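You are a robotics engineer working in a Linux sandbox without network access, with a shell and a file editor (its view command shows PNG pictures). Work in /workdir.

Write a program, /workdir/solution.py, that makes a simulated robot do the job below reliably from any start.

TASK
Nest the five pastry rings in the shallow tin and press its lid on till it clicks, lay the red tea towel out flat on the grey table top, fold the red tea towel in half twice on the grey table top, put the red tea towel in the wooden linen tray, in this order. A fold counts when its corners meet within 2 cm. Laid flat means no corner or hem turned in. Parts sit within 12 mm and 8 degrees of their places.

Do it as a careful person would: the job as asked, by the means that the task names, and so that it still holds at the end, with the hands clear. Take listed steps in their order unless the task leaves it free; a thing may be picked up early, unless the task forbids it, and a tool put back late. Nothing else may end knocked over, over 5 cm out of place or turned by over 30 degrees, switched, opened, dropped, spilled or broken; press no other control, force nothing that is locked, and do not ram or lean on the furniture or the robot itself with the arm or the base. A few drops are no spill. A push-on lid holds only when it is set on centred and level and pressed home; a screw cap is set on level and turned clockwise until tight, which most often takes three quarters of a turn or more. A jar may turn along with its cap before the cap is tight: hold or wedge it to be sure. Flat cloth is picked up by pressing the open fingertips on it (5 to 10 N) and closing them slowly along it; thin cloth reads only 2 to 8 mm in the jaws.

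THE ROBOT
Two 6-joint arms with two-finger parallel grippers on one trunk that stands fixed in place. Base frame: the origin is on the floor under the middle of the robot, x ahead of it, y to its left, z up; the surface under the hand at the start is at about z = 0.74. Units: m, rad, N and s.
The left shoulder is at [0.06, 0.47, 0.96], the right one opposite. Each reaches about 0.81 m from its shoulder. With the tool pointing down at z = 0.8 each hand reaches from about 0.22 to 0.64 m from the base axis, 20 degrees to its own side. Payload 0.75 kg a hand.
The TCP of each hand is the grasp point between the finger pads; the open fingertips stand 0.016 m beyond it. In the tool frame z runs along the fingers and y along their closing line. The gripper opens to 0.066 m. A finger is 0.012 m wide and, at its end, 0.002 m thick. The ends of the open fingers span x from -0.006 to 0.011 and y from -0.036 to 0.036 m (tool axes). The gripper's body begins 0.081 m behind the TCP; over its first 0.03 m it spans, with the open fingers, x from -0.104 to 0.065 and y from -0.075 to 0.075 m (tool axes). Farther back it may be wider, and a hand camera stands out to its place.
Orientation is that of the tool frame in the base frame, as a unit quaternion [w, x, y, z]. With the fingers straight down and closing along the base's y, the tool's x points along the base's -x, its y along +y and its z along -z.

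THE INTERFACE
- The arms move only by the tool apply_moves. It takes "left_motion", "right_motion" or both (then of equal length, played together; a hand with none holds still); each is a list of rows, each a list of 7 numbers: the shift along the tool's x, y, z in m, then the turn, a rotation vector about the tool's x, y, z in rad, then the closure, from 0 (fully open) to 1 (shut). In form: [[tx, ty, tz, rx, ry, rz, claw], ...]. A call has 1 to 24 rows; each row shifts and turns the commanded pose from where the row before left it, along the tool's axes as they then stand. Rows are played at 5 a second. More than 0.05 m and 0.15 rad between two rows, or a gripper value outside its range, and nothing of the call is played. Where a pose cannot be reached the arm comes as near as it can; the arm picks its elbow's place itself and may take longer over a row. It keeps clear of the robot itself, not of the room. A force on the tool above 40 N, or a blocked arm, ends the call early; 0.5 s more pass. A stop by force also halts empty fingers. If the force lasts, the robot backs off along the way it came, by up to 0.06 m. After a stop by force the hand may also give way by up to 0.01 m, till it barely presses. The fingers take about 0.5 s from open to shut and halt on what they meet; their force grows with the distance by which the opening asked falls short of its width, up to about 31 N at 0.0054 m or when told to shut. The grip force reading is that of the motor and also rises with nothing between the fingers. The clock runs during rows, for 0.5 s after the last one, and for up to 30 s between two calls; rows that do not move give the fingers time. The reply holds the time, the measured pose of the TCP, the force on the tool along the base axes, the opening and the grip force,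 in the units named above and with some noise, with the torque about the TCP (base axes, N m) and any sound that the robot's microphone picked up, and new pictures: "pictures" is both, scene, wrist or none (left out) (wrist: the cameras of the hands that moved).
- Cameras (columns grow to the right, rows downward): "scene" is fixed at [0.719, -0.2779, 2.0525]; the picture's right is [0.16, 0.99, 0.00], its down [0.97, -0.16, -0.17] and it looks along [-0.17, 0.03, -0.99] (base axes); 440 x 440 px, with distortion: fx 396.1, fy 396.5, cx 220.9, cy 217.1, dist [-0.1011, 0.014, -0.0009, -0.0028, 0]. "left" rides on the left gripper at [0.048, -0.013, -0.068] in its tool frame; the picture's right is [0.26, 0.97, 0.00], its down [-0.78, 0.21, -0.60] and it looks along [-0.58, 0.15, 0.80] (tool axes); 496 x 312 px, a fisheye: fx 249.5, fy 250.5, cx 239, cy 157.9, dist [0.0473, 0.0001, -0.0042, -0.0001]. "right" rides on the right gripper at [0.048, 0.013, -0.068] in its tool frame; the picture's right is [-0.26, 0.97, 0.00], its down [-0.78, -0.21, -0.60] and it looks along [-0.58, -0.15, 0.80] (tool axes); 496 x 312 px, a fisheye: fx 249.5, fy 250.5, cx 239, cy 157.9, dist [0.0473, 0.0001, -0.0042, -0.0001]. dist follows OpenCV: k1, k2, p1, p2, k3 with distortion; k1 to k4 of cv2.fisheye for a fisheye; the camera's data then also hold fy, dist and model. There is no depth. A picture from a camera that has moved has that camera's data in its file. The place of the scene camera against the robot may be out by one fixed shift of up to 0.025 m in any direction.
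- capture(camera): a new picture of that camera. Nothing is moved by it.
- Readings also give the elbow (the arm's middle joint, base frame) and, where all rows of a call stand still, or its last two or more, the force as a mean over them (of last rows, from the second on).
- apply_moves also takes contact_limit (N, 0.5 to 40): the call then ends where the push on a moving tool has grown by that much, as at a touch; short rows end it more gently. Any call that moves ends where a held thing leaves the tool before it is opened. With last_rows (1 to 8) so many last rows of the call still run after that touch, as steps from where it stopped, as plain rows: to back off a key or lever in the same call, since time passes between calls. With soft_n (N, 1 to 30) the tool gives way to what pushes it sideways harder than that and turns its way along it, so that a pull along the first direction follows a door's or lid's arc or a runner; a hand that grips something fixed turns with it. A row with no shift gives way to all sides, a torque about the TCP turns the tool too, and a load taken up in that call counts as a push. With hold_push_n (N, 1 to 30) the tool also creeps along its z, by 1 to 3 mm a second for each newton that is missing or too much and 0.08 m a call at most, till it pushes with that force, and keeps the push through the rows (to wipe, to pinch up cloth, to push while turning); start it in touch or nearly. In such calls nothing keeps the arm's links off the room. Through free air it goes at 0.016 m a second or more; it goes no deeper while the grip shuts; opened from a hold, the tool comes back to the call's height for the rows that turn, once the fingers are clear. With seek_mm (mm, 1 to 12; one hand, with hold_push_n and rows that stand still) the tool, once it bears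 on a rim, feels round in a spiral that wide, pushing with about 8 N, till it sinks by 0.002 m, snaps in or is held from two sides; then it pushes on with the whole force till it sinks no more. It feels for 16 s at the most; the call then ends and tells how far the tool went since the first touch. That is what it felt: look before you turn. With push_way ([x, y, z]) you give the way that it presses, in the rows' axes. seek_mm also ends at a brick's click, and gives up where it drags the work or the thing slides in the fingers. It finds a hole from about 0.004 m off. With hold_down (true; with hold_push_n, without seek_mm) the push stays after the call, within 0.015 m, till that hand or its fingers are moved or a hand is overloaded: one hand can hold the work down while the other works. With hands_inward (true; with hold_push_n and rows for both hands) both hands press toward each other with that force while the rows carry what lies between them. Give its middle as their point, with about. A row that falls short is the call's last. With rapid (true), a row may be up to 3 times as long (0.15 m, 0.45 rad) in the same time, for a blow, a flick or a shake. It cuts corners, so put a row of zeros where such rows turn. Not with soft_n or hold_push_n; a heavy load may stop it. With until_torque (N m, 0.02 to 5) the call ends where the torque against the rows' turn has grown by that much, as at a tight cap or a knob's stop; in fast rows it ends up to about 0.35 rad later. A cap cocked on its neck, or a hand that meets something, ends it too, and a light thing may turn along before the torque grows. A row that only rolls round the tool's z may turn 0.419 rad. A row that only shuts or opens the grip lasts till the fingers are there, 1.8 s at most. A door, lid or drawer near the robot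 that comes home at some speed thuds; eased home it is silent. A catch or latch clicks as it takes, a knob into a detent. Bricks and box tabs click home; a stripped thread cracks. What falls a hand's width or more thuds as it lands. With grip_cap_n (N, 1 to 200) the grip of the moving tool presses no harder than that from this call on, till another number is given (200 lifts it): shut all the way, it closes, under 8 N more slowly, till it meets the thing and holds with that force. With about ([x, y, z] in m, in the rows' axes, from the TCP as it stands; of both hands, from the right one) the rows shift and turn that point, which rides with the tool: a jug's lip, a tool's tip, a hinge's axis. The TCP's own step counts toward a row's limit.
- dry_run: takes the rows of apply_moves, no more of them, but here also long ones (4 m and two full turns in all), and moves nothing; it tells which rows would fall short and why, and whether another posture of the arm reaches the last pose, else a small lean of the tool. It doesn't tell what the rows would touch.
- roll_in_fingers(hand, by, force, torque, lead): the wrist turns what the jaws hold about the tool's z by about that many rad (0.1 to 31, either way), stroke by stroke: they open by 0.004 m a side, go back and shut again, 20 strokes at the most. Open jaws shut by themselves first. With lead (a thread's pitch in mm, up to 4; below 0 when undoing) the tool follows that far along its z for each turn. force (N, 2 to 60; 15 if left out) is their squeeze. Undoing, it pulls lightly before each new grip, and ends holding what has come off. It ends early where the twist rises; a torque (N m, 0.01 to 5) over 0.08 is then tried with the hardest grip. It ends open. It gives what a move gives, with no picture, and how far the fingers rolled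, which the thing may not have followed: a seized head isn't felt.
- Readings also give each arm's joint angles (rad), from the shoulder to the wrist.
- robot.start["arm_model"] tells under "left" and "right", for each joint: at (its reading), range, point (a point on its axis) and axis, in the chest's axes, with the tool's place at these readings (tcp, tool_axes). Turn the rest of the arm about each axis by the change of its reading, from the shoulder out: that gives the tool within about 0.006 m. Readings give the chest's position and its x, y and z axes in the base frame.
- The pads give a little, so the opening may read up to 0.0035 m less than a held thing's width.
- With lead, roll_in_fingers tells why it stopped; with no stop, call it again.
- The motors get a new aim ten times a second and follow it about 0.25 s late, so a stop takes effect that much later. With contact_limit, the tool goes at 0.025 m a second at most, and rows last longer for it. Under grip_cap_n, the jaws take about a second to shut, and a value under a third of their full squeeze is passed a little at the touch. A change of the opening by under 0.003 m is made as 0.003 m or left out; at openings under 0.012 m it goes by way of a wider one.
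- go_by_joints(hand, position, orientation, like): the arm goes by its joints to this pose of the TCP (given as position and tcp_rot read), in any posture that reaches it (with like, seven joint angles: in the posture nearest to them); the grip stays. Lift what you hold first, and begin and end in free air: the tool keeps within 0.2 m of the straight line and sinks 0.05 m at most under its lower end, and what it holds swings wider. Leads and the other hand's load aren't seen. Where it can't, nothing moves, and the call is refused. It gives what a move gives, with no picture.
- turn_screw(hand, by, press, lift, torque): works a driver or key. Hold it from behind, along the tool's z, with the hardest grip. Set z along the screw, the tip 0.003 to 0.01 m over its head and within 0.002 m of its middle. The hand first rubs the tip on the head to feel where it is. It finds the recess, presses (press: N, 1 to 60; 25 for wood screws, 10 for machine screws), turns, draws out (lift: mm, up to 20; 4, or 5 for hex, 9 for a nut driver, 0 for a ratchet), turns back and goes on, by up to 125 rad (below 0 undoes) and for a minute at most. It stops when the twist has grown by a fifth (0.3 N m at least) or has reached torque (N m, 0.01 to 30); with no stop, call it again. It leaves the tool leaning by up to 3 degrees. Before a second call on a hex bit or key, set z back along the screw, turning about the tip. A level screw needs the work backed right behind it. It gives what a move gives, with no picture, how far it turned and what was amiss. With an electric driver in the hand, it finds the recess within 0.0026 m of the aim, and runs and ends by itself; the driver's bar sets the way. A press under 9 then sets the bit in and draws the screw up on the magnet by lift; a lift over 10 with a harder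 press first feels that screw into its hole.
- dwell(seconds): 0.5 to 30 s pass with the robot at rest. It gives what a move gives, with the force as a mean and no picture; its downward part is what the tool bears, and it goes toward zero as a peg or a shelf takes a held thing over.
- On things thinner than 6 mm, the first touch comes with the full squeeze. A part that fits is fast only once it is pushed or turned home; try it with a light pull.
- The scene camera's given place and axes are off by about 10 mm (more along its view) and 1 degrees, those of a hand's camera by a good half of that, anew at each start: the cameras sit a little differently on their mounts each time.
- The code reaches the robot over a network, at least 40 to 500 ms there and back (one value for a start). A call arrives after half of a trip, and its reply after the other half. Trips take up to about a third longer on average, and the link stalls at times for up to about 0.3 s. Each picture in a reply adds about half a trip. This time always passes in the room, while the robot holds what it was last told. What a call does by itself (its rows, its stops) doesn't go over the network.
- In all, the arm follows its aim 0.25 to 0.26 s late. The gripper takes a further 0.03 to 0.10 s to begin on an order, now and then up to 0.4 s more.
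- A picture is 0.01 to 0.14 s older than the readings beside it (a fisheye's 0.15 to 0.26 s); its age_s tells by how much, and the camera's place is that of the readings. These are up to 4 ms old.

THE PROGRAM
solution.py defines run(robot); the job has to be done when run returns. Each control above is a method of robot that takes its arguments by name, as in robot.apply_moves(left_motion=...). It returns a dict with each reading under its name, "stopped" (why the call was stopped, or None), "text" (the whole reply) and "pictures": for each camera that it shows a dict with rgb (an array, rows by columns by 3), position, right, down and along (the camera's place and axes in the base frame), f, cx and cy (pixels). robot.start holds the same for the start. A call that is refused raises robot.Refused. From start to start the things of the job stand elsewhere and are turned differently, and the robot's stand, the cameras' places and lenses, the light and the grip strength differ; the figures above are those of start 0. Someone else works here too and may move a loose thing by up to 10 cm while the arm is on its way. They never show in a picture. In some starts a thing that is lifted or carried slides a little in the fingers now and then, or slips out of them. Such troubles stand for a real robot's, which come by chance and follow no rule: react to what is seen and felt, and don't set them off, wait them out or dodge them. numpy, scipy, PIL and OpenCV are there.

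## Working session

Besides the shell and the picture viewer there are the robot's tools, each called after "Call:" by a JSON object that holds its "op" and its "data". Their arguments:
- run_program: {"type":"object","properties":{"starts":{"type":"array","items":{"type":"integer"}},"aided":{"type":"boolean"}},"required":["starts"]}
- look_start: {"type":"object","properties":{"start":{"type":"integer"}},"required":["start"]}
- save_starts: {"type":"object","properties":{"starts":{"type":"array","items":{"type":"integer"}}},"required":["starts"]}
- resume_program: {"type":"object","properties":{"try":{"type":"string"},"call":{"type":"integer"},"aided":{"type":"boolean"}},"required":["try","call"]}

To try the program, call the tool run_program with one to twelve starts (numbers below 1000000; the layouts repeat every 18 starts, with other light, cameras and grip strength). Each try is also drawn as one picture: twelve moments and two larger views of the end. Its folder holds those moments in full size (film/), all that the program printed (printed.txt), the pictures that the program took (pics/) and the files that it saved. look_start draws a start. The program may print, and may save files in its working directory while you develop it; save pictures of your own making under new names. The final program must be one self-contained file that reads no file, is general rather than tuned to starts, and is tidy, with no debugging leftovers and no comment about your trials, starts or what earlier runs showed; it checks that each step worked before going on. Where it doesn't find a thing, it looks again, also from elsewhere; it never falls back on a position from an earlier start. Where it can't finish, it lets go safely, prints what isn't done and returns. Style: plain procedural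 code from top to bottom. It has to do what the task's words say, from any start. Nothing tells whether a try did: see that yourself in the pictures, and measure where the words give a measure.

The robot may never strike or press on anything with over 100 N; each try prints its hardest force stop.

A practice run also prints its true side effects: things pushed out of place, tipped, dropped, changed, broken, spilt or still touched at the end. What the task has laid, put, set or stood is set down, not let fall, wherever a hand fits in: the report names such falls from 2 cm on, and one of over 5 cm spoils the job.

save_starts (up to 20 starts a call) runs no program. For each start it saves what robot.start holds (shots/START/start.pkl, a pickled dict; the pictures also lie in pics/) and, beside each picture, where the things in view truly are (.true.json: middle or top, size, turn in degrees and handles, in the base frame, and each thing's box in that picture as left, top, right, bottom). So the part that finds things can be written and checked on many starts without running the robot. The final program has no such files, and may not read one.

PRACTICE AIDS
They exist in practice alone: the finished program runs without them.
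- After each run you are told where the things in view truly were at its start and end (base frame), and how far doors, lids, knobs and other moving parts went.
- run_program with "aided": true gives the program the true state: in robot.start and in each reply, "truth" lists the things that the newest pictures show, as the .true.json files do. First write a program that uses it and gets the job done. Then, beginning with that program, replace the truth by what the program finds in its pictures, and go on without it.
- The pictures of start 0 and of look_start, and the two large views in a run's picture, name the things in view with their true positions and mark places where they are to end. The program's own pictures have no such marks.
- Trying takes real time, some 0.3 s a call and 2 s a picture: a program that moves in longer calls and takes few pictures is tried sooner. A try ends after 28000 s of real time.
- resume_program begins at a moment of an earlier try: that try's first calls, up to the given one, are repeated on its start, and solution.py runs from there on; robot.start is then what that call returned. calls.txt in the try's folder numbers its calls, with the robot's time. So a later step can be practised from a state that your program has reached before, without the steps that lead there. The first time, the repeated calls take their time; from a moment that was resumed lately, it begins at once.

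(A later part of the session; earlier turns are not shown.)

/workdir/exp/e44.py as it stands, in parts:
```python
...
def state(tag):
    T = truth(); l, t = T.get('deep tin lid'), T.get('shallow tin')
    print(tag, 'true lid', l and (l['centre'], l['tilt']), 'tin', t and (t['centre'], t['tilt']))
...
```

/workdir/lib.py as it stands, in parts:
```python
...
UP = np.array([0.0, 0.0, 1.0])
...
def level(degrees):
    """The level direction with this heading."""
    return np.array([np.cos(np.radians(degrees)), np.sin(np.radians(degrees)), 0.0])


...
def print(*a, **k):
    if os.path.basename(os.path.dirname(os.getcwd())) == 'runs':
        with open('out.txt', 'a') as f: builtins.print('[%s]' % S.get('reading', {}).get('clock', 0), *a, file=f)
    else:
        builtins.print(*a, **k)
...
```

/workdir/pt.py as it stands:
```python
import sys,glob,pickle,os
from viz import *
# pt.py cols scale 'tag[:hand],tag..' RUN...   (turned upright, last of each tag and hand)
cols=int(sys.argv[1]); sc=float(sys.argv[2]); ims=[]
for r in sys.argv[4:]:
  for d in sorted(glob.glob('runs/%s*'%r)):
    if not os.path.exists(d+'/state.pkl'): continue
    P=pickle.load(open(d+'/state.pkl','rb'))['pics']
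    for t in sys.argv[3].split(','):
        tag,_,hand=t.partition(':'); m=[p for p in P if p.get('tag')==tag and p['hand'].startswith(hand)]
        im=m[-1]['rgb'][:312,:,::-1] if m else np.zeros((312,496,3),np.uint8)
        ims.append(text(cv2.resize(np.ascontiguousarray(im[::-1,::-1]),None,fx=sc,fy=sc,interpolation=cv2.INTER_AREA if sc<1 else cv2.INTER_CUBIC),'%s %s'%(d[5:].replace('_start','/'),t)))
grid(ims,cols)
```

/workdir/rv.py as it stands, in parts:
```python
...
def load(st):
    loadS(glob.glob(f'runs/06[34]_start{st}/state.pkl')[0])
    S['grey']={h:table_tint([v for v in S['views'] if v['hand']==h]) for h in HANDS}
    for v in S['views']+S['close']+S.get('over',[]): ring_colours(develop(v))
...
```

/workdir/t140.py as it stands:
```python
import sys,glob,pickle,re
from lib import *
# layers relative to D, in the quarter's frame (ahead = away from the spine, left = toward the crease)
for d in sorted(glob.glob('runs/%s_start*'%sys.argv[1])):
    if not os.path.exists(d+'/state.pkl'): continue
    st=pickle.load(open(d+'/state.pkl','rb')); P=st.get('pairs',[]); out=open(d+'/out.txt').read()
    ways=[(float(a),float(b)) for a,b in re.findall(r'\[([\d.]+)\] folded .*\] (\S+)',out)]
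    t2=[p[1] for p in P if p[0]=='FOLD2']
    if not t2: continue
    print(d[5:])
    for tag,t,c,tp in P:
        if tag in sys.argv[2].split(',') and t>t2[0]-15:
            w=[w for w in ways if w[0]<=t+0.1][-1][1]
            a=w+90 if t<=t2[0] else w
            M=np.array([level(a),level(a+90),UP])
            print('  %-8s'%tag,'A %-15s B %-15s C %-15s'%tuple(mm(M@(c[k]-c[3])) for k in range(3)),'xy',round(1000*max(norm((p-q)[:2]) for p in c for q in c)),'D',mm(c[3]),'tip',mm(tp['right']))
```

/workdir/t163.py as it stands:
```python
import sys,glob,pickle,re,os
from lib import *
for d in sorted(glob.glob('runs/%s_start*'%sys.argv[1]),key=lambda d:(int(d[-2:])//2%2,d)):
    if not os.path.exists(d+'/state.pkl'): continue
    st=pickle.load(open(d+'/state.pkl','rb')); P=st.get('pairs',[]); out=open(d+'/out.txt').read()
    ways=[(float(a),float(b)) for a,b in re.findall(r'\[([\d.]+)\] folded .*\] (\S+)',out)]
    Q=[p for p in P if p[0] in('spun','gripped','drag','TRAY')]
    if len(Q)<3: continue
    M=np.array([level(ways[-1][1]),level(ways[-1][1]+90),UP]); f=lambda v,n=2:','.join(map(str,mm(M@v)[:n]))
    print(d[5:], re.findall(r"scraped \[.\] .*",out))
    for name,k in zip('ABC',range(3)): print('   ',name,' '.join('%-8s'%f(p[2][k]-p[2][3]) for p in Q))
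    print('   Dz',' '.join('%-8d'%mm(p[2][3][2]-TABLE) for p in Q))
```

View /workdir/v/a.png

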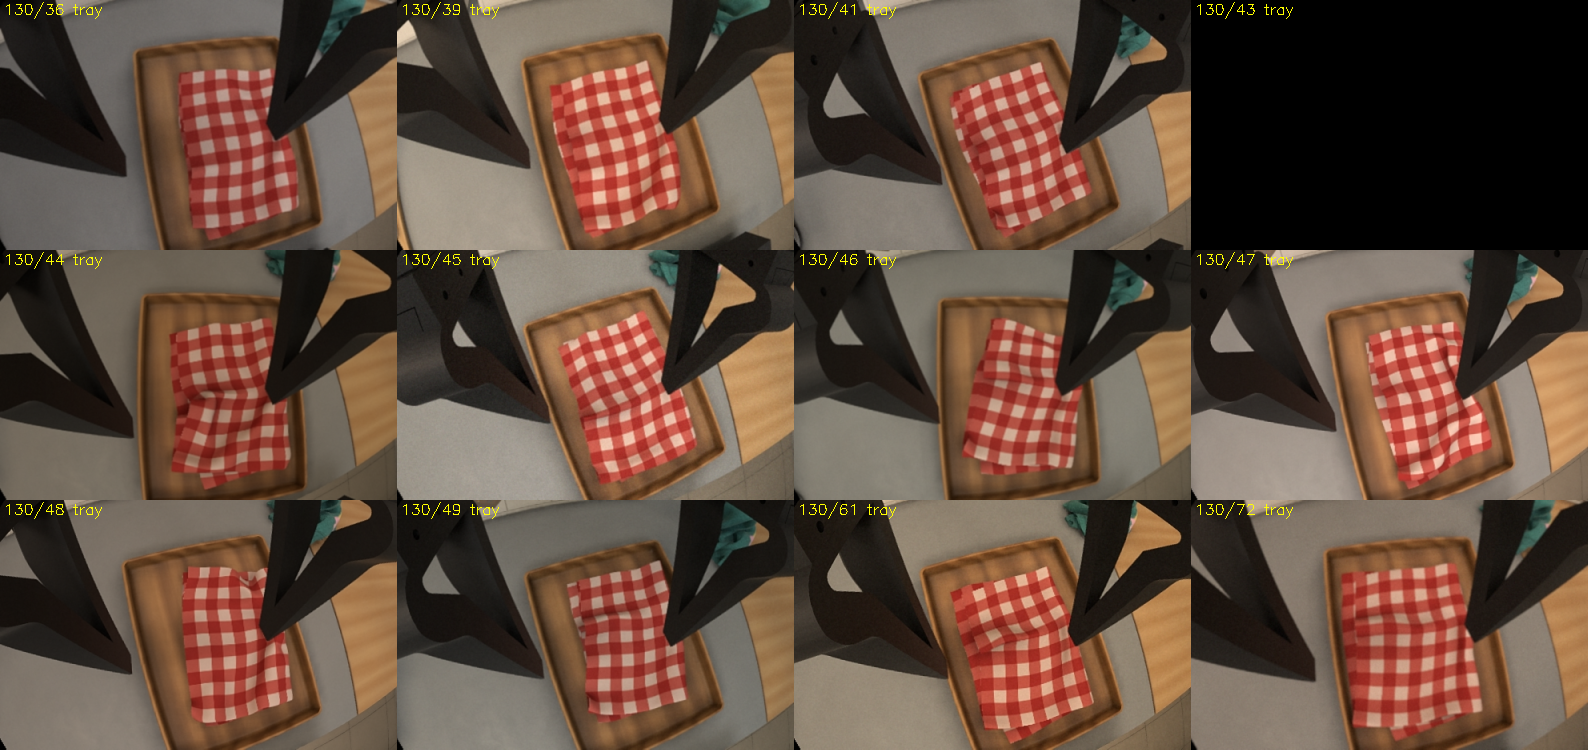

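```bash
cd /workdir && ls -d src_* ; for d in src_ctx*; do echo "== $d"; grep -h -A3 "marks = \[(min\|marks = \[(0\|for short" $d/85_fold.py 2>/dev/null | head -8; done; ls runs | sed 's/_start.*//' | uniq -c | tail -16; ls runs/126_start61 2>/dev/null; cat > t171.py <<'E'
import sys,glob,pickle,re
from lib import *
for run in sys.argv[1:]:
  out_rows={}
  for d in sorted(glob.glob('runs/%s_start*'%run)):
    if not os.path.exists(d+'/state.pkl'): continue
    st=pickle.load(open(d+'/state.pkl','rb')); P=st.get('pairs',[]); out=open(d+'/out.txt').read()
    ways=[(float(a),float(b)) for a,b in re.findall(r'\[([\d.]+)\] folded .*\] (\S+)',out)]
    g={p[0]:p for p in P}
    if 'TRAY' not in g or 'spun' not in g: continue
    def rel(p):
        w=[w for w in ways if w[0]<=p[1]+0.1][-1][1]; M=np.array([level(w),level(w+90),UP]); return np.array([M@(p[2][k]-p[2][3]) for k in range(3)])*1000
    a,b=rel(g['spun']),rel(g['TRAY'])
    out_rows.setdefault(st.get('variant'),[]).append((d[-2:],a,b))
  for v,rows in out_rows.items():
    print(run,'variant',v,' | '.join('%s C%+d:%s'%(s,a[2,0],','.join('%d'%x for x in (b-a)[:,0])) for s,a,b in rows))
    D=np.array([b-a for s,a,b in rows]); print('    mean ahead',D[:,:,0].mean(0).round(),'sd',D[:,:,0].std(0).round(),'lat',D[:,:,1].mean(0).round(),'sd',D[:,:,1].std(0).round())
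E
python3 t171.py 120 121 122 123 124 125 126 127 128 130; python3 t163.py 128 | cut -c1-200
```

```text
src_ctx12
src_ctx16
src_ctx17
src_ctx18
src_ctx19
src_ctx20
src_ctx21
src_ctx22
== src_ctx12
== src_ctx16
== src_ctx17
== src_ctx18
== src_ctx19
== src_ctx20
        marks = [(min(0.3, length - 0.02), 0.035, 0), (min(0.24, length - 0.04), 0.07, 15), (0.165, 0.07, 25), (0.12, 0.04, 25), (0.07, 0.03, 20), (0, 0.022, 5)]
    else:
        marks = [(min(0.3, length - 0.02), 0.05, 10), (min(0.24, length - 0.04), 0.08, 40), (0.165, 0.085, 50), (0.06, 0.075, 50), (0.02, 0.05, 25), (0, 0.022, 5)]
    print('variant', S['variant'], 'length', length)  # dev
    travel({h: [leaning(h, at_height(end + short / length * (start - end), TABLE + z), [yaw], yaw - 90, lean)
                for short, z, lean in marks]}, speed=0.1)
    stack('laid')  # dev
    work_jaws([h], [0.05] * 4)
== src_ctx21
        marks = [(min(0.3, length - 0.02), 0.035, 0), (min(0.24, length - 0.04), 0.07, 15), (0.165, 0.07, 25),
                 (0.12, 0.04, 25), (0.07, 0.03, 20), (0, 0.022, 5)]
        print('variant', S['variant'], 'length', length)  # dev
        travel({h: [leaning(h, at_height(end + short / length * (start - end), TABLE + z), [yaw], yaw - 90, lean)
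                    for short, z, lean in marks if short < length or not short]}, speed=0.1)
        stack('laid')  # dev
        work_jaws([h], [0.05] * 4)
        travel({h: [(tool(h)[0] + 0.08 * UP, tool(h)[1])]}, speed=0.1)
== src_ctx22
        marks = [(min(0.3, length - 0.02), 0.035, 0), (min(0.24, length - 0.04), 0.07, 15), (0.165, 0.07, 25),
                 (0.12, 0.04, 25), (0.07, 0.03, 20), (0, 0.022, 5)]
        print('variant', S['variant'], 'length', length)  # dev
        for short, z, lean in marks:
            if short < length or not short:
                travel({h: [leaning(h, at_height(end + short / length * (start - end), TABLE + z), [yaw], yaw - 90, lean)]}, speed=0.1)
                stack('drag'); snap('drag %d' % (short * 1000), h)  # dev
      1 115
     12 116
     10 117
     10 118
      1 119
     12 120
     12 121
      1 122
      1 123
     12 124
     12 125
     12 126
     12 127
     12 128
     12 129
     12 130
120 variant None 36 C-6:-1,-5,-12 | 37 C+10:2,36,-28 | 40 C-229:12,98,15 | 41 C-10:-3,-2,-9 | 45 C-2:-9,-9,-12 | 51 C-10:2,-6,-12
    mean ahead [  0.  19. -10.] sd [ 7. 39. 13.] lat [-1.  1.  1.] sd [ 3.  6. 16.]
124 variant None 36 C-14:5,-1,-1 | 37 C-5:-1,-5,-14 | 40 C-10:11,9,1 | 41 C-2:-4,-11,-11 | 43 C-8:-5,-7,-19 | 44 C-10:7,7,-2 | 45 C+11:-7,0,0 | 47 C-5:0,-3,-2 | 48 C-2:-5,-7,-9 | 51 C+4:0,6,0
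    mean ahead [ 0. -1. -6.] sd [6. 7. 7.] lat [-2. -3. -8.] sd [4. 6. 9.]
125 variant 0 38 C+8:-10,-17,-28 | 44 C+15:0,-4,-5 | 46 C+1:-13,-13,-20 | 48 C+3:2,1,-7
    mean ahead [ -5.  -8. -15.] sd [ 7.  7. 10.] lat [ 1. -5. -9.] sd [2. 5. 5.]
125 variant 1 41 C+0:-3,-1,-12 | 43 C-172:-7,-18,-50 | 45 C+5:0,-1,-14 | 47 C+5:-8,-13,-21
    mean ahead [ -5.  -9. -25.] sd [ 3.  7. 15.] lat [-5. -5.  3.] sd [ 9. 10. 15.]
127 variant 1 61 C+11:-5,-10,-7 | 65 C-2:-4,-5,-7 | 67 C+2:-2,-7,-20 | 69 C+1:-3,-3,-7 | 71 C+15:-1,1,-20
    mean ahead [ -4.  -5. -13.] sd [1. 4. 6.] lat [-2. -2. -7.] sd [3. 3. 3.]
127 variant 0 62 C+6:-8,-8,-19 | 64 C+2:-1,-4,-10 | 70 C-1:-4,0,-26 | 72 C-2:-5,-7,-15
    mean ahead [ -5.  -5. -18.] sd [3. 3. 6.] lat [-1.  0.  1.] sd [1. 2. 6.]
128 variant 0 38 C+1:-10,-13,-17 | 62 C+3:-6,-10,-12 | 64 C+6:-2,0,-13 | 66 C+25:-7,-16,-27 | 70 C+7:-6,-8,-19
    mean ahead [ -7. -10. -18.] sd [3. 5. 5.] lat [-0.  2. -3.] sd [1. 3. 2.]
128 variant 1 63 C+5:0,0,-11 | 65 C+13:1,-1,-14 | 67 C-3:-3,-1,-12 | 69 C+12:-5,-5,-17
    mean ahead [ -2.  -3. -14.] sd [3. 2. 2.] lat [-2. -2. -6.] sd [1. 4. 7.]
130 variant 0 36 C+7:0,-3,-9 | 44 C+19:-14,-23,-22 | 46 C+8:-17,-3,-12 | 48 C+4:-7,-11,-15 | 72 C+36:-3,-11,-28
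    mean ahead [ -9. -11. -18.] sd [7. 7. 7.] lat [-1. -6. -8.] sd [1. 6. 2.]
130 variant 1 39 C+1:-6,-3,-21 | 41 C-4:-4,0,-12 | 45 C+21:-10,-9,-9 | 47 C+0:0,-4,-8 | 49 C+11:-1,-27,-30 | 61 C+7:-4,-8,-23
    mean ahead [ -5.  -9. -18.] sd [3. 9. 8.] lat [0. 3. 3.] sd [4. 4. 5.]
128_start64 ["scraped [3] [('right', 0.0099, 24.4)]"]
    A 6,1      7,1      7,2      7,2      8,1      7,2      1,3      4,3      4,3     
    B 7,-8     8,-8     8,-7     8,-7     9,-7     8,-8     4,-5     7,-6     7,-6    
    C 6,4      6,4      0,4      -2,3     -2,3     -2,2     -8,-1    -7,-1    -7,-1   
   Dz 1        1        1        1        1        1        46       7        7       
128_start65 ["scraped [3] [('right', 0.0096, 26.8)]"]
    A 9,4      9,4      9,5      9,4      8,4      9,2      -1,4     10,3     10,3    
    B 14,-6    15,-5    14,-3    14,-4    13,-4    13,-7    -5,-4    12,-5    12,-5   
    C 13,10    13,8     2,11     1,9      0,8      2,3      -5,3     -1,1     -1,1    
   Dz 1        1        1        1        1        1        37       7        7       
128_start69 ["scraped [3] [('right', 0.0037, 33.0)]"]
    A 3,-3     2,-5     3,-4     3,-4     3,-4     -4,-4    -2,-6    -2,-6    -3,-5   
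    B 15,-12   14,-15   15,-13   15,-14   15,-13   7,-20    9,-19    9,-20    9,-20   
    C 12,-6    8,-10    8,-9     7,-10    8,-11    -7,-22   -7,-23   -7,-21   -5,-22  
   Dz 1        1        1        1        1        36       7        7        7       
128_start38 ["scraped [3] [('right', 0.003, 32.7)]"]
    A 11,5     12,4     12,2     13,1     13,2     8,6      -1,4     0,4      0,4     
    B 7,-5     7,-4     7,-5     6,-6     6,-6     3,-3     -4,-6    -6,-5    -6,-6   
    C 2,15     -1,14    0,14     2,14     1,14     -4,16    -9,13    -16,14   -16,13  
   Dz 1        1        1        1        1        1        36       7        7       
128_start62 ["scraped [3] [('right', 0.0108, 18.7)]"]
    A 6,5      6,6      5,6      6,5      6,5      6,5      -4,4     -2,4     -1,4    
    B -10,4    -11,5    -13,5    -12,5    -14,6    -13,6    -20,6    -20,5    -20,5   
    C 3,3      3,4      -1,5     0,2      -1,2     0,3      -10,2    -11,2    -9,1    
   Dz 1        1        1        1        1        1        43       7        7       
128_start63 ["scraped [3] [('right', 0.0097, 29.5)]"]
    A 8,3      7,2      8,3      8,3      8,4      7,2      5,3      8,3      8,3     
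    B 11,-3    10,-4    11,-3    11,-3    11,-2    10,-4    6,-3     9,0      10,-2   
    C 6,15     5,16     -1,17    -1,18    -2,18    2,14     -8,13    -6,15    -6,15   
   Dz 1        1        1        1        1        1        42       7        7       
128_start66 ["scraped [3] [('right', 0.0018, 32.9)]"]
    A 6,11     7,12     6,12     6,12     7,12     5,12     -1,10    -1,10    -1,10   
    B 26,37    25,39    17,44    19,42    22,43    20,43    16,40    11,45    10,45   
    C 25,12    21,9     8,9      7,8      7,8      7,11     -4,8     -2,10    -2,10   
   Dz 1        1        1        1        1        1        36       7        7       
128_start67 ["scraped [3] [('right', 0.003, 29.8)]"]
    A 6,9      7,9      7,8      8,7      8,8      10,6     -3,7     3,7      2,6     
    B 2,7      1,9      3,8      3,7      4,7      10,4     -7,5     2,7      1,6     
    C -3,6     -6,6     -6,8     -6,7     -5,7     0,2      -13,3    -15,6    -15,5   
   Dz 1        1        1        1        1        3        16       7        7       
128_start70 ["scraped [3] [('right', 0.0029, 29.9)]"]
    A 6,5      6,5      6,5      6,4      6,5      3,6      -3,5     -1,5     -1,6    
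    B 15,2     15,3     15,4     14,2     15,3     7,1      4,4      6,2      7,3     
    C 8,12     4,12     2,11     0,9      -1,9     -3,3     -3,6     -13,6    -11,6   
   Dz 1        1        1        1        1        1        37       7        7       
```

```bash
cd /workdir && ls runs/124_start36 runs/124_start36/.. | head -20; sed -n '/def put_away/,$p' src_ctx19/85_fold.py; echo ------; sed -n '/def put_away/,$p' src_ctx20/85_fold.py; ls -la --time-style=full-iso src_ctx19/85_fold.py src_ctx20/85_fold.py; ls -ld --time-style=full-iso runs/12[0-6]_start4[15]; ls -lt --time-style=full-iso exp | head
```

```text
runs/124_start36:
calls.txt
film
film.png
log.pkl
out.txt
pics
printed.txt
solution.py
state.pkl

runs/124_start36/..:
003_start4
004_start0
005_start0
006_start0
006_start12
006_start2
006_start7
007_start12
def put_away(middle, ahead, drawn):
    """Turn the towel's spine to the tray, draw the tray back, and lift the towel into it by the spine."""
    h, width, lift = 'right', 0.058, 0.1
    rest_hand('left')
    yaw = (find_tray()[1] + 90) % 180 - 90
    middle, inward, size = turn_folded(middle, ahead, np.array([0.41, S['lane'] + 0.05, CLOTH_TOP]), yaw + 90, 0.095)
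    stack('spun'); mark('spun')  # dev
    tray = restore_tray(drawn)
    for _ in range(3):
        middle, inward, size = find_folded(middle, inward)
        if scrape({h: pinching_pose(h, middle - (size[0] / 2 + 0.004 - width / 2) * level(inward), inward, -90)},
                  {h: level(inward)}, width):
            break
        release([h])
    else:
        raise Trouble('the folded towel could not be pinched up')
    stack('gripped'); mark('gripped')  # dev
    yaw = (tray[1] + 90) % 180 - 90
    start, end = tips(h), tray[0] - 0.052 * level(yaw + 90)
    travel({h: [reaching(h, at_height(start + t * (end - start), TABLE + z), yaw)
                for t, z in ((0.06, lift), (0.45, lift), (0.82, 0.9 * lift), (0.95, 0.045), (1.0, 0.022))]}, speed=0.1)
    stack('laid')  # dev
    work_jaws([h], [0.05] * 4)
    travel({h: [(tool(h)[0] + 0.08 * UP, tool(h)[1])]}, speed=0.1)
    stack('TRAY'); mark('in tray')  # dev
    keep('tray', table_views([(*tray[0][:2], 0)], 0.3))  # dev
------
def put_away(middle, ahead, drawn):
    """Turn the towel's spine to the tray, draw the tray back, and lift the towel into it by the spine."""
    h, width = 'right', 0.058
    rest_hand('left')
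    yaw = (find_tray()[1] + 90) % 180 - 90
    middle, inward, size = turn_folded(middle, ahead, np.array([0.41, S['lane'] + 0.05, CLOTH_TOP]), yaw + 90, 0.095)
    stack('spun'); mark('spun')  # dev
    tray = restore_tray(drawn)
    for _ in range(3):
        middle, inward, size = find_folded(middle, inward)
        if scrape({h: pinching_pose(h, middle - (size[0] / 2 + 0.004 - width / 2) * level(inward), inward, -90)},
                  {h: level(inward)}, width):
            break
        release([h])
    else:
        raise Trouble('the folded towel could not be pinched up')
    stack('gripped'); mark('gripped')  # dev
    yaw = (tray[1] + 90) % 180 - 90
    start, end = tips(h), tray[0] - 0.072 * level(yaw + 90)
    length = (start - end) @ level(yaw + 90)
    if S['variant']:
        marks = [(min(0.3, length - 0.02), 0.035, 0), (min(0.24, length - 0.04), 0.07, 15), (0.165, 0.07, 25), (0.12, 0.04, 25), (0.07, 0.03, 20), (0, 0.022, 5)]
    else:
        marks = [(min(0.3, length - 0.02), 0.05, 10), (min(0.24, length - 0.04), 0.08, 40), (0.165, 0.085, 50), (0.06, 0.075, 50), (0.02, 0.05, 25), (0, 0.022, 5)]
    print('variant', S['variant'], 'length', length)  # dev
    travel({h: [leaning(h, at_height(end + short / length * (start - end), TABLE + z), [yaw], yaw - 90, lean)
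                for short, z, lean in marks]}, speed=0.1)
    stack('laid')  # dev
    work_jaws([h], [0.05] * 4)
    travel({h: [(tool(h)[0] + 0.08 * UP, tool(h)[1])]}, speed=0.1)
    stack('TRAY'); mark('in tray')  # dev
    keep('tray', table_views([(*tray[0][:2], 0)], 0.3))  # dev
-rw-r--r-- 1 agent agent 10027 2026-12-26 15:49:39.978875944 +0000 src_ctx19/85_fold.py
-rw-r--r-- 1 agent agent 10484 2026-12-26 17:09:46.698842027 +0000 src_ctx20/85_fold.py
drwxr-xr-x 4 agent agent 4096 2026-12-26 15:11:21.700419496 +0000 runs/120_start41
drwxr-xr-x 4 agent agent 4096 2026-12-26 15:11:04.040420289 +0000 runs/120_start45
drwxr-xr-x 4 agent agent 4096 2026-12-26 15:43:05.828333984 +0000 runs/121_start41
drwxr-xr-x 4 agent agent 4096 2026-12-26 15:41:54.632337181 +0000 runs/121_start45
drwxr-xr-x 4 agent agent 4096 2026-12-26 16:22:12.632228591 +0000 runs/124_start41
drwxr-xr-x 4 agent agent 4096 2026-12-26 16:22:15.752228451 +0000 runs/124_start45
drwxr-xr-x 4 agent agent 4096 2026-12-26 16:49:56.532153867 +0000 runs/125_start41
drwxr-xr-x 4 agent agent 4096 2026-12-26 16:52:14.480147672 +0000 runs/125_start45
drwxr-xr-x 4 agent agent 4096 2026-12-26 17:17:11.624990827 +0000 runs/126_start41
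drwxr-xr-x 4 agent agent 4096 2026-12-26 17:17:26.148079785 +0000 runs/126_start45
total 420
-rw-r--r-- 1 agent agent  2150 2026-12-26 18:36:32.314979809 +0000 e77.py
-rw-r--r-- 1 agent agent   385 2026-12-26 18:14:34.267925832 +0000 e76.py
-rw-r--r-- 1 agent agent  8171 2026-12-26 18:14:34.263925832 +0000 dev.py
-rw-r--r-- 1 agent agent   352 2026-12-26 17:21:24.550594826 +0000 full.py
-rw-r--r-- 1 agent agent  2843 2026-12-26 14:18:51.136855194 +0000 e75.py
-rw-r--r-- 1 agent agent   341 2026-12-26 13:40:24.416664576 +0000 e74.py
-rw-r--r-- 1 agent agent  3742 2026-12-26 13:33:22.424683528 +0000 w1.py
-rw-r--r-- 1 agent agent   434 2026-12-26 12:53:30.788790933 +0000 e73.py
-rw-r--r-- 1 agent agent  4255 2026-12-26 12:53:30.776790934 +0000 n3.py
```

```bash
cd /workdir && cat > t172.py <<'E'
import sys,glob,pickle,re
from lib import *
d=sys.argv[1]
st=pickle.load(open('runs/'+d+'/state.pkl','rb')); P={p[0]:p for p in st['pairs']}
print([k for k in P]); L=pickle.load(open('runs/'+d+'/log.pkl','rb'))
print(open('runs/'+d+'/out.txt').read()[-1500:])
E
python3 t172.py 124_start47; tail -22 runs/124_start47/calls.txt | cut -c1-300
```

```text
['flatten', 'fold 1', 'scraped 1', 'drawn in', 'half over', 'over', 'down', 'FOLD1', 'turned', 'fold 2', 'scraped 2', 'FOLD2', 'spun', 'gripped', 'laid', 'TRAY']
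45, 8, 763] D [537, 9, 741] top 0.767 open 0.29 spread 28
[393.3] folded 410 -89 [0.208 0.26 ] 90.0
[393.3] turned A-D [9, -6, 4] B-C [4, 27, -18] C [524, -21, 764] D [519, -16, 741] top 0.764 open 0.29 spread 33
[393.3] spun A-D [9, -6, 4] B-C [4, 27, -18] C [524, -21, 764] D [519, -16, 741] top 0.764 open 0.29 spread 33
[393.3] STACK spun A,B,C from D [[9, -6, 4], [9, 22, 5], [5, -5, 23]] spread 33 xy 28
[393.3] MARK spun 393.3
[402.5] tray (array([ 0.448, -0.507,  0.775]), np.float64(1.5))
[417.8] tray (array([ 0.448, -0.474,  0.775]), np.float64(0.0))
[425.4] folded 411 -89 [0.208 0.258] 90.0
[442.3] a move fell short: stopped in row 6 (right hand): the held thing left the tool; the commanded pose is now the measured one
[445.1] scraped [3] [('right', 0.0088, 30.2)]
[445.1] gripped A-D [11, -7, 5] B-C [6, 28, -19] C [532, -21, 765] D [527, -16, 741] top 0.784 open 0.26 spread 34
[445.1] STACK gripped A,B,C from D [[11, -7, 5], [11, 23, 5], [5, -5, 24]] spread 34 xy 30
[445.1] MARK gripped 445.1
[452.1] laid A-D [16, -5, 3] B-C [-3, 25, 22] C [543, -381, 756] D [534, -374, 747] top 0.779 open 0.27 spread 38
[452.1] STACK laid A,B,C from D [[16, -5, 3], [6, 18, 31], [9, -7, 9]] spread 38 xy 25
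[456.0] TRAY A-D [16, -5, 3] B-C [-3, 25, 22] C [543, -381, 756] D [534, -374, 747] top 0.778 open 0.28 spread 38
[456.0] STACK TRAY A,B,C from D [[16, -5, 3], [6, 18, 31], [9, -7, 9]] spread 38 xy 25
[456.0] MARK in tray 456.0
[458.6] DONE
[458.6] saved state at call 221 clock 458.6

223 427.7 s apply_moves
224 429.1 s apply_moves
225 430.8 s apply_moves
226 431.8 s apply_moves
227 432.8 s apply_moves
228 434.0 s apply_moves
229 435.0 s apply_moves
230 435.9 s apply_moves
231 436.7 s apply_moves
232 437.5 s apply_moves
233 439.3 s apply_moves
234 442.3 s apply_moves
235 443.3 s apply_moves
236 445.1 s apply_moves
237 445.2 s capture
238 450.7 s apply_moves
239 452.1 s apply_moves
240 452.2 s capture
241 453.7 s apply_moves
242 456.0 s apply_moves
243 456.1 s capture
244 458.6 s apply_moves
```

```bash
cd /workdir && python3 t140.py 124 'spun,gripped,TRAY' | cut -c1-125; diff <(sed -n '/def put_away/,/^# ----/p' runs/124_start47/solution.py) <(sed -n '/def put_away/,$p' src_ctx19/85_fold.py); python3 pt.py 4 0.8 'tray' 124
```

```text
124_start36
  spun     A [-8, -6, 6]     B [-1, -8, 10]    C [-15, -2, 14]   xy 16 D [536, -62, 741] tip [347, -159, 974]
  gripped  A [-8, -6, 5]     B [-2, -8, 9]     C [-15, 5, 11]    xy 19 D [541, -63, 741] tip [415, -184, 766]
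  TRAY     A [-3, -9, 5]     B [-2, -13, 8]    C [-16, 3, 11]    xy 21 D [503, -401, 747] tip [401, -545, 838]
124_start37
  spun     A [-3, 14, 6]     B [4, 12, 7]      C [-6, 9, 10]     xy 14 D [533, 52, 741] tip [351, -77, 972]
  gripped  A [-3, 14, 2]     B [6, 11, 2]      C [-9, 2, 5]      xy 17 D [529, 60, 741] tip [433, -94, 765]
  TRAY     A [-5, 9, 2]      B [-1, 2, 2]      C [-20, -13, 1]   xy 27 D [553, -368, 747] tip [446, -513, 837]
124_start40
  spun     A [-6, -21, 1]    B [-4, -10, 2]    C [-11, -18, 18]  xy 22 D [523, 30, 741] tip [348, -89, 976]
  gripped  A [-6, -20, 1]    B [-4, -9, 2]     C [-13, -19, 17]  xy 23 D [526, 18, 741] tip [419, -102, 761]
  TRAY     A [5, -20, 2]     B [5, -17, 6]     C [-9, -34, 12]   xy 35 D [521, -368, 747] tip [460, -516, 833]
124_start41
  spun     A [0, -2, 4]      B [5, -1, 6]      C [-2, 4, 13]     xy 9 D [511, 78, 741] tip [328, -56, 971]
  gripped  A [1, -2, 5]      B [4, 6, 6]       C [-5, 9, 13]     xy 13 D [506, 80, 741] tip [435, -81, 766]
  TRAY     A [-4, 1, 5]      B [-7, 9, 5]      C [-13, 11, 8]    xy 17 D [554, -270, 747] tip [445, -424, 835]
124_start43
  spun     A [-1, -10, 3]    B [-2, -5, 8]     C [-8, -2, 18]    xy 11 D [516, 10, 741] tip [348, -106, 971]
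  gripped  A [0, -9, 4]      B [-1, -4, 8]     C [-12, -2, 17]   xy 13 D [515, 10, 741] tip [434, -128, 772]
  TRAY     A [-6, -10, 3]    B [-10, -9, 10]   C [-27, -7, 13]   xy 28 D [547, -399, 747] tip [443, -526, 840]
124_start44
  spun     A [-8, -13, 1]    B [-7, -13, 3]    C [-10, -10, 15]  xy 16 D [540, 20, 741] tip [325, -55, 971]
  gripped  A [-8, -13, 1]    B [-7, -12, 3]    C [-13, -10, 15]  xy 17 D [546, 22, 741] tip [410, -64, 768]
  TRAY     A [-1, -19, 1]    B [1, -23, 9]     C [-13, -28, 13]  xy 30 D [490, -331, 747] tip [414, -480, 839]
124_start45
  spun     A [5, 8, 4]       B [14, -5, 0]     C [11, 13, 7]     xy 18 D [543, -20, 741] tip [347, -115, 973]
  gripped  A [7, 7, 4]       B [16, -4, 0]     C [14, 6, 9]      xy 16 D [542, -17, 741] tip [434, -142, 766]
  TRAY     A [-3, 13, 2]     B [14, -6, 0]     C [10, 3, 5]      xy 25 D [497, -418, 747] tip [424, -565, 837]
124_start46
  spun     A [-6, -8, 0]     B [3, -9, 6]      C [-10, 10, 7]    xy 22 D [559, -32, 741] tip [351, -118, 973]
  gripped  A [-7, -7, 0]     B [2, -8, 5]      C [-12, 10, 10]   xy 23 D [561, -41, 741] tip [423, -139, 768]
124_start47
  spun     A [-6, -9, 4]     B [22, -9, 5]     C [-5, -5, 23]    xy 28 D [519, -16, 741] tip [350, -103, 972]
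  gripped  A [-7, -11, 5]    B [23, -11, 5]    C [-5, -5, 24]    xy 30 D [527, -16, 741] tip [414, -142, 766]
  TRAY     A [-5, -16, 3]    B [18, -6, 31]    C [-7, -9, 9]     xy 25 D [534, -374, 747] tip [446, -532, 837]
124_start48
  spun     A [-1, 1, 7]      B [4, 8, 10]      C [-2, 4, 13]     xy 9 D [540, 3, 741] tip [350, -94, 972]
  gripped  A [-1, 0, 7]      B [5, 7, 10]      C [-3, 2, 12]     xy 9 D [543, -8, 741] tip [425, -120, 767]
  TRAY     A [-6, -2, 4]     B [-3, 1, 11]     C [-12, -3, 9]    xy 12 D [540, -399, 747] tip [430, -525, 840]
124_start51
  spun     A [-4, -4, 1]     B [8, -4, 8]      C [5, 2, 9]       xy 12 D [558, -44, 741] tip [350, -100, 972]
  gripped  A [-5, -4, 1]     B [8, -4, 8]      C [3, 0, 8]       xy 13 D [559, -49, 741] tip [414, -126, 767]
  TRAY     A [-3, -5, 1]     B [14, -5, 6]     C [6, -13, 5]     xy 18 D [538, -391, 747] tip [425, -495, 835]
3c3
<     h, width, lift = 'right', 0.058, (0.1, 0.075)[start_number() % 2]
---
>     h, width, lift = 'right', 0.058, 0.1
19,22c19,21
<     start, end = tips(h), tray[0] - 0.066 * level(yaw + 90)
<     travel({h: [leaning(h, at_height(start + t * (end - start), TABLE + z), [yaw], yaw - 90, lean)
<                 for t, z, lean in ((0.08, 0.06, 10), (0.3, lift, 40), (0.55, lift, 50), (0.85, 0.9 * lift, 50), (0.96, 0.05, 25),
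<                                    (1.0, 0.022, 5))]}, speed=0.1)
---
>     start, end = tips(h), tray[0] - 0.052 * level(yaw + 90)
>     travel({h: [reaching(h, at_height(start + t * (end - start), TABLE + z), yaw)
>                 for t, z in ((0.06, lift), (0.45, lift), (0.82, 0.9 * lift), (0.95, 0.045), (1.0, 0.022))]}, speed=0.1)
28,30d26
< 
< 
< # ---- development harness
```

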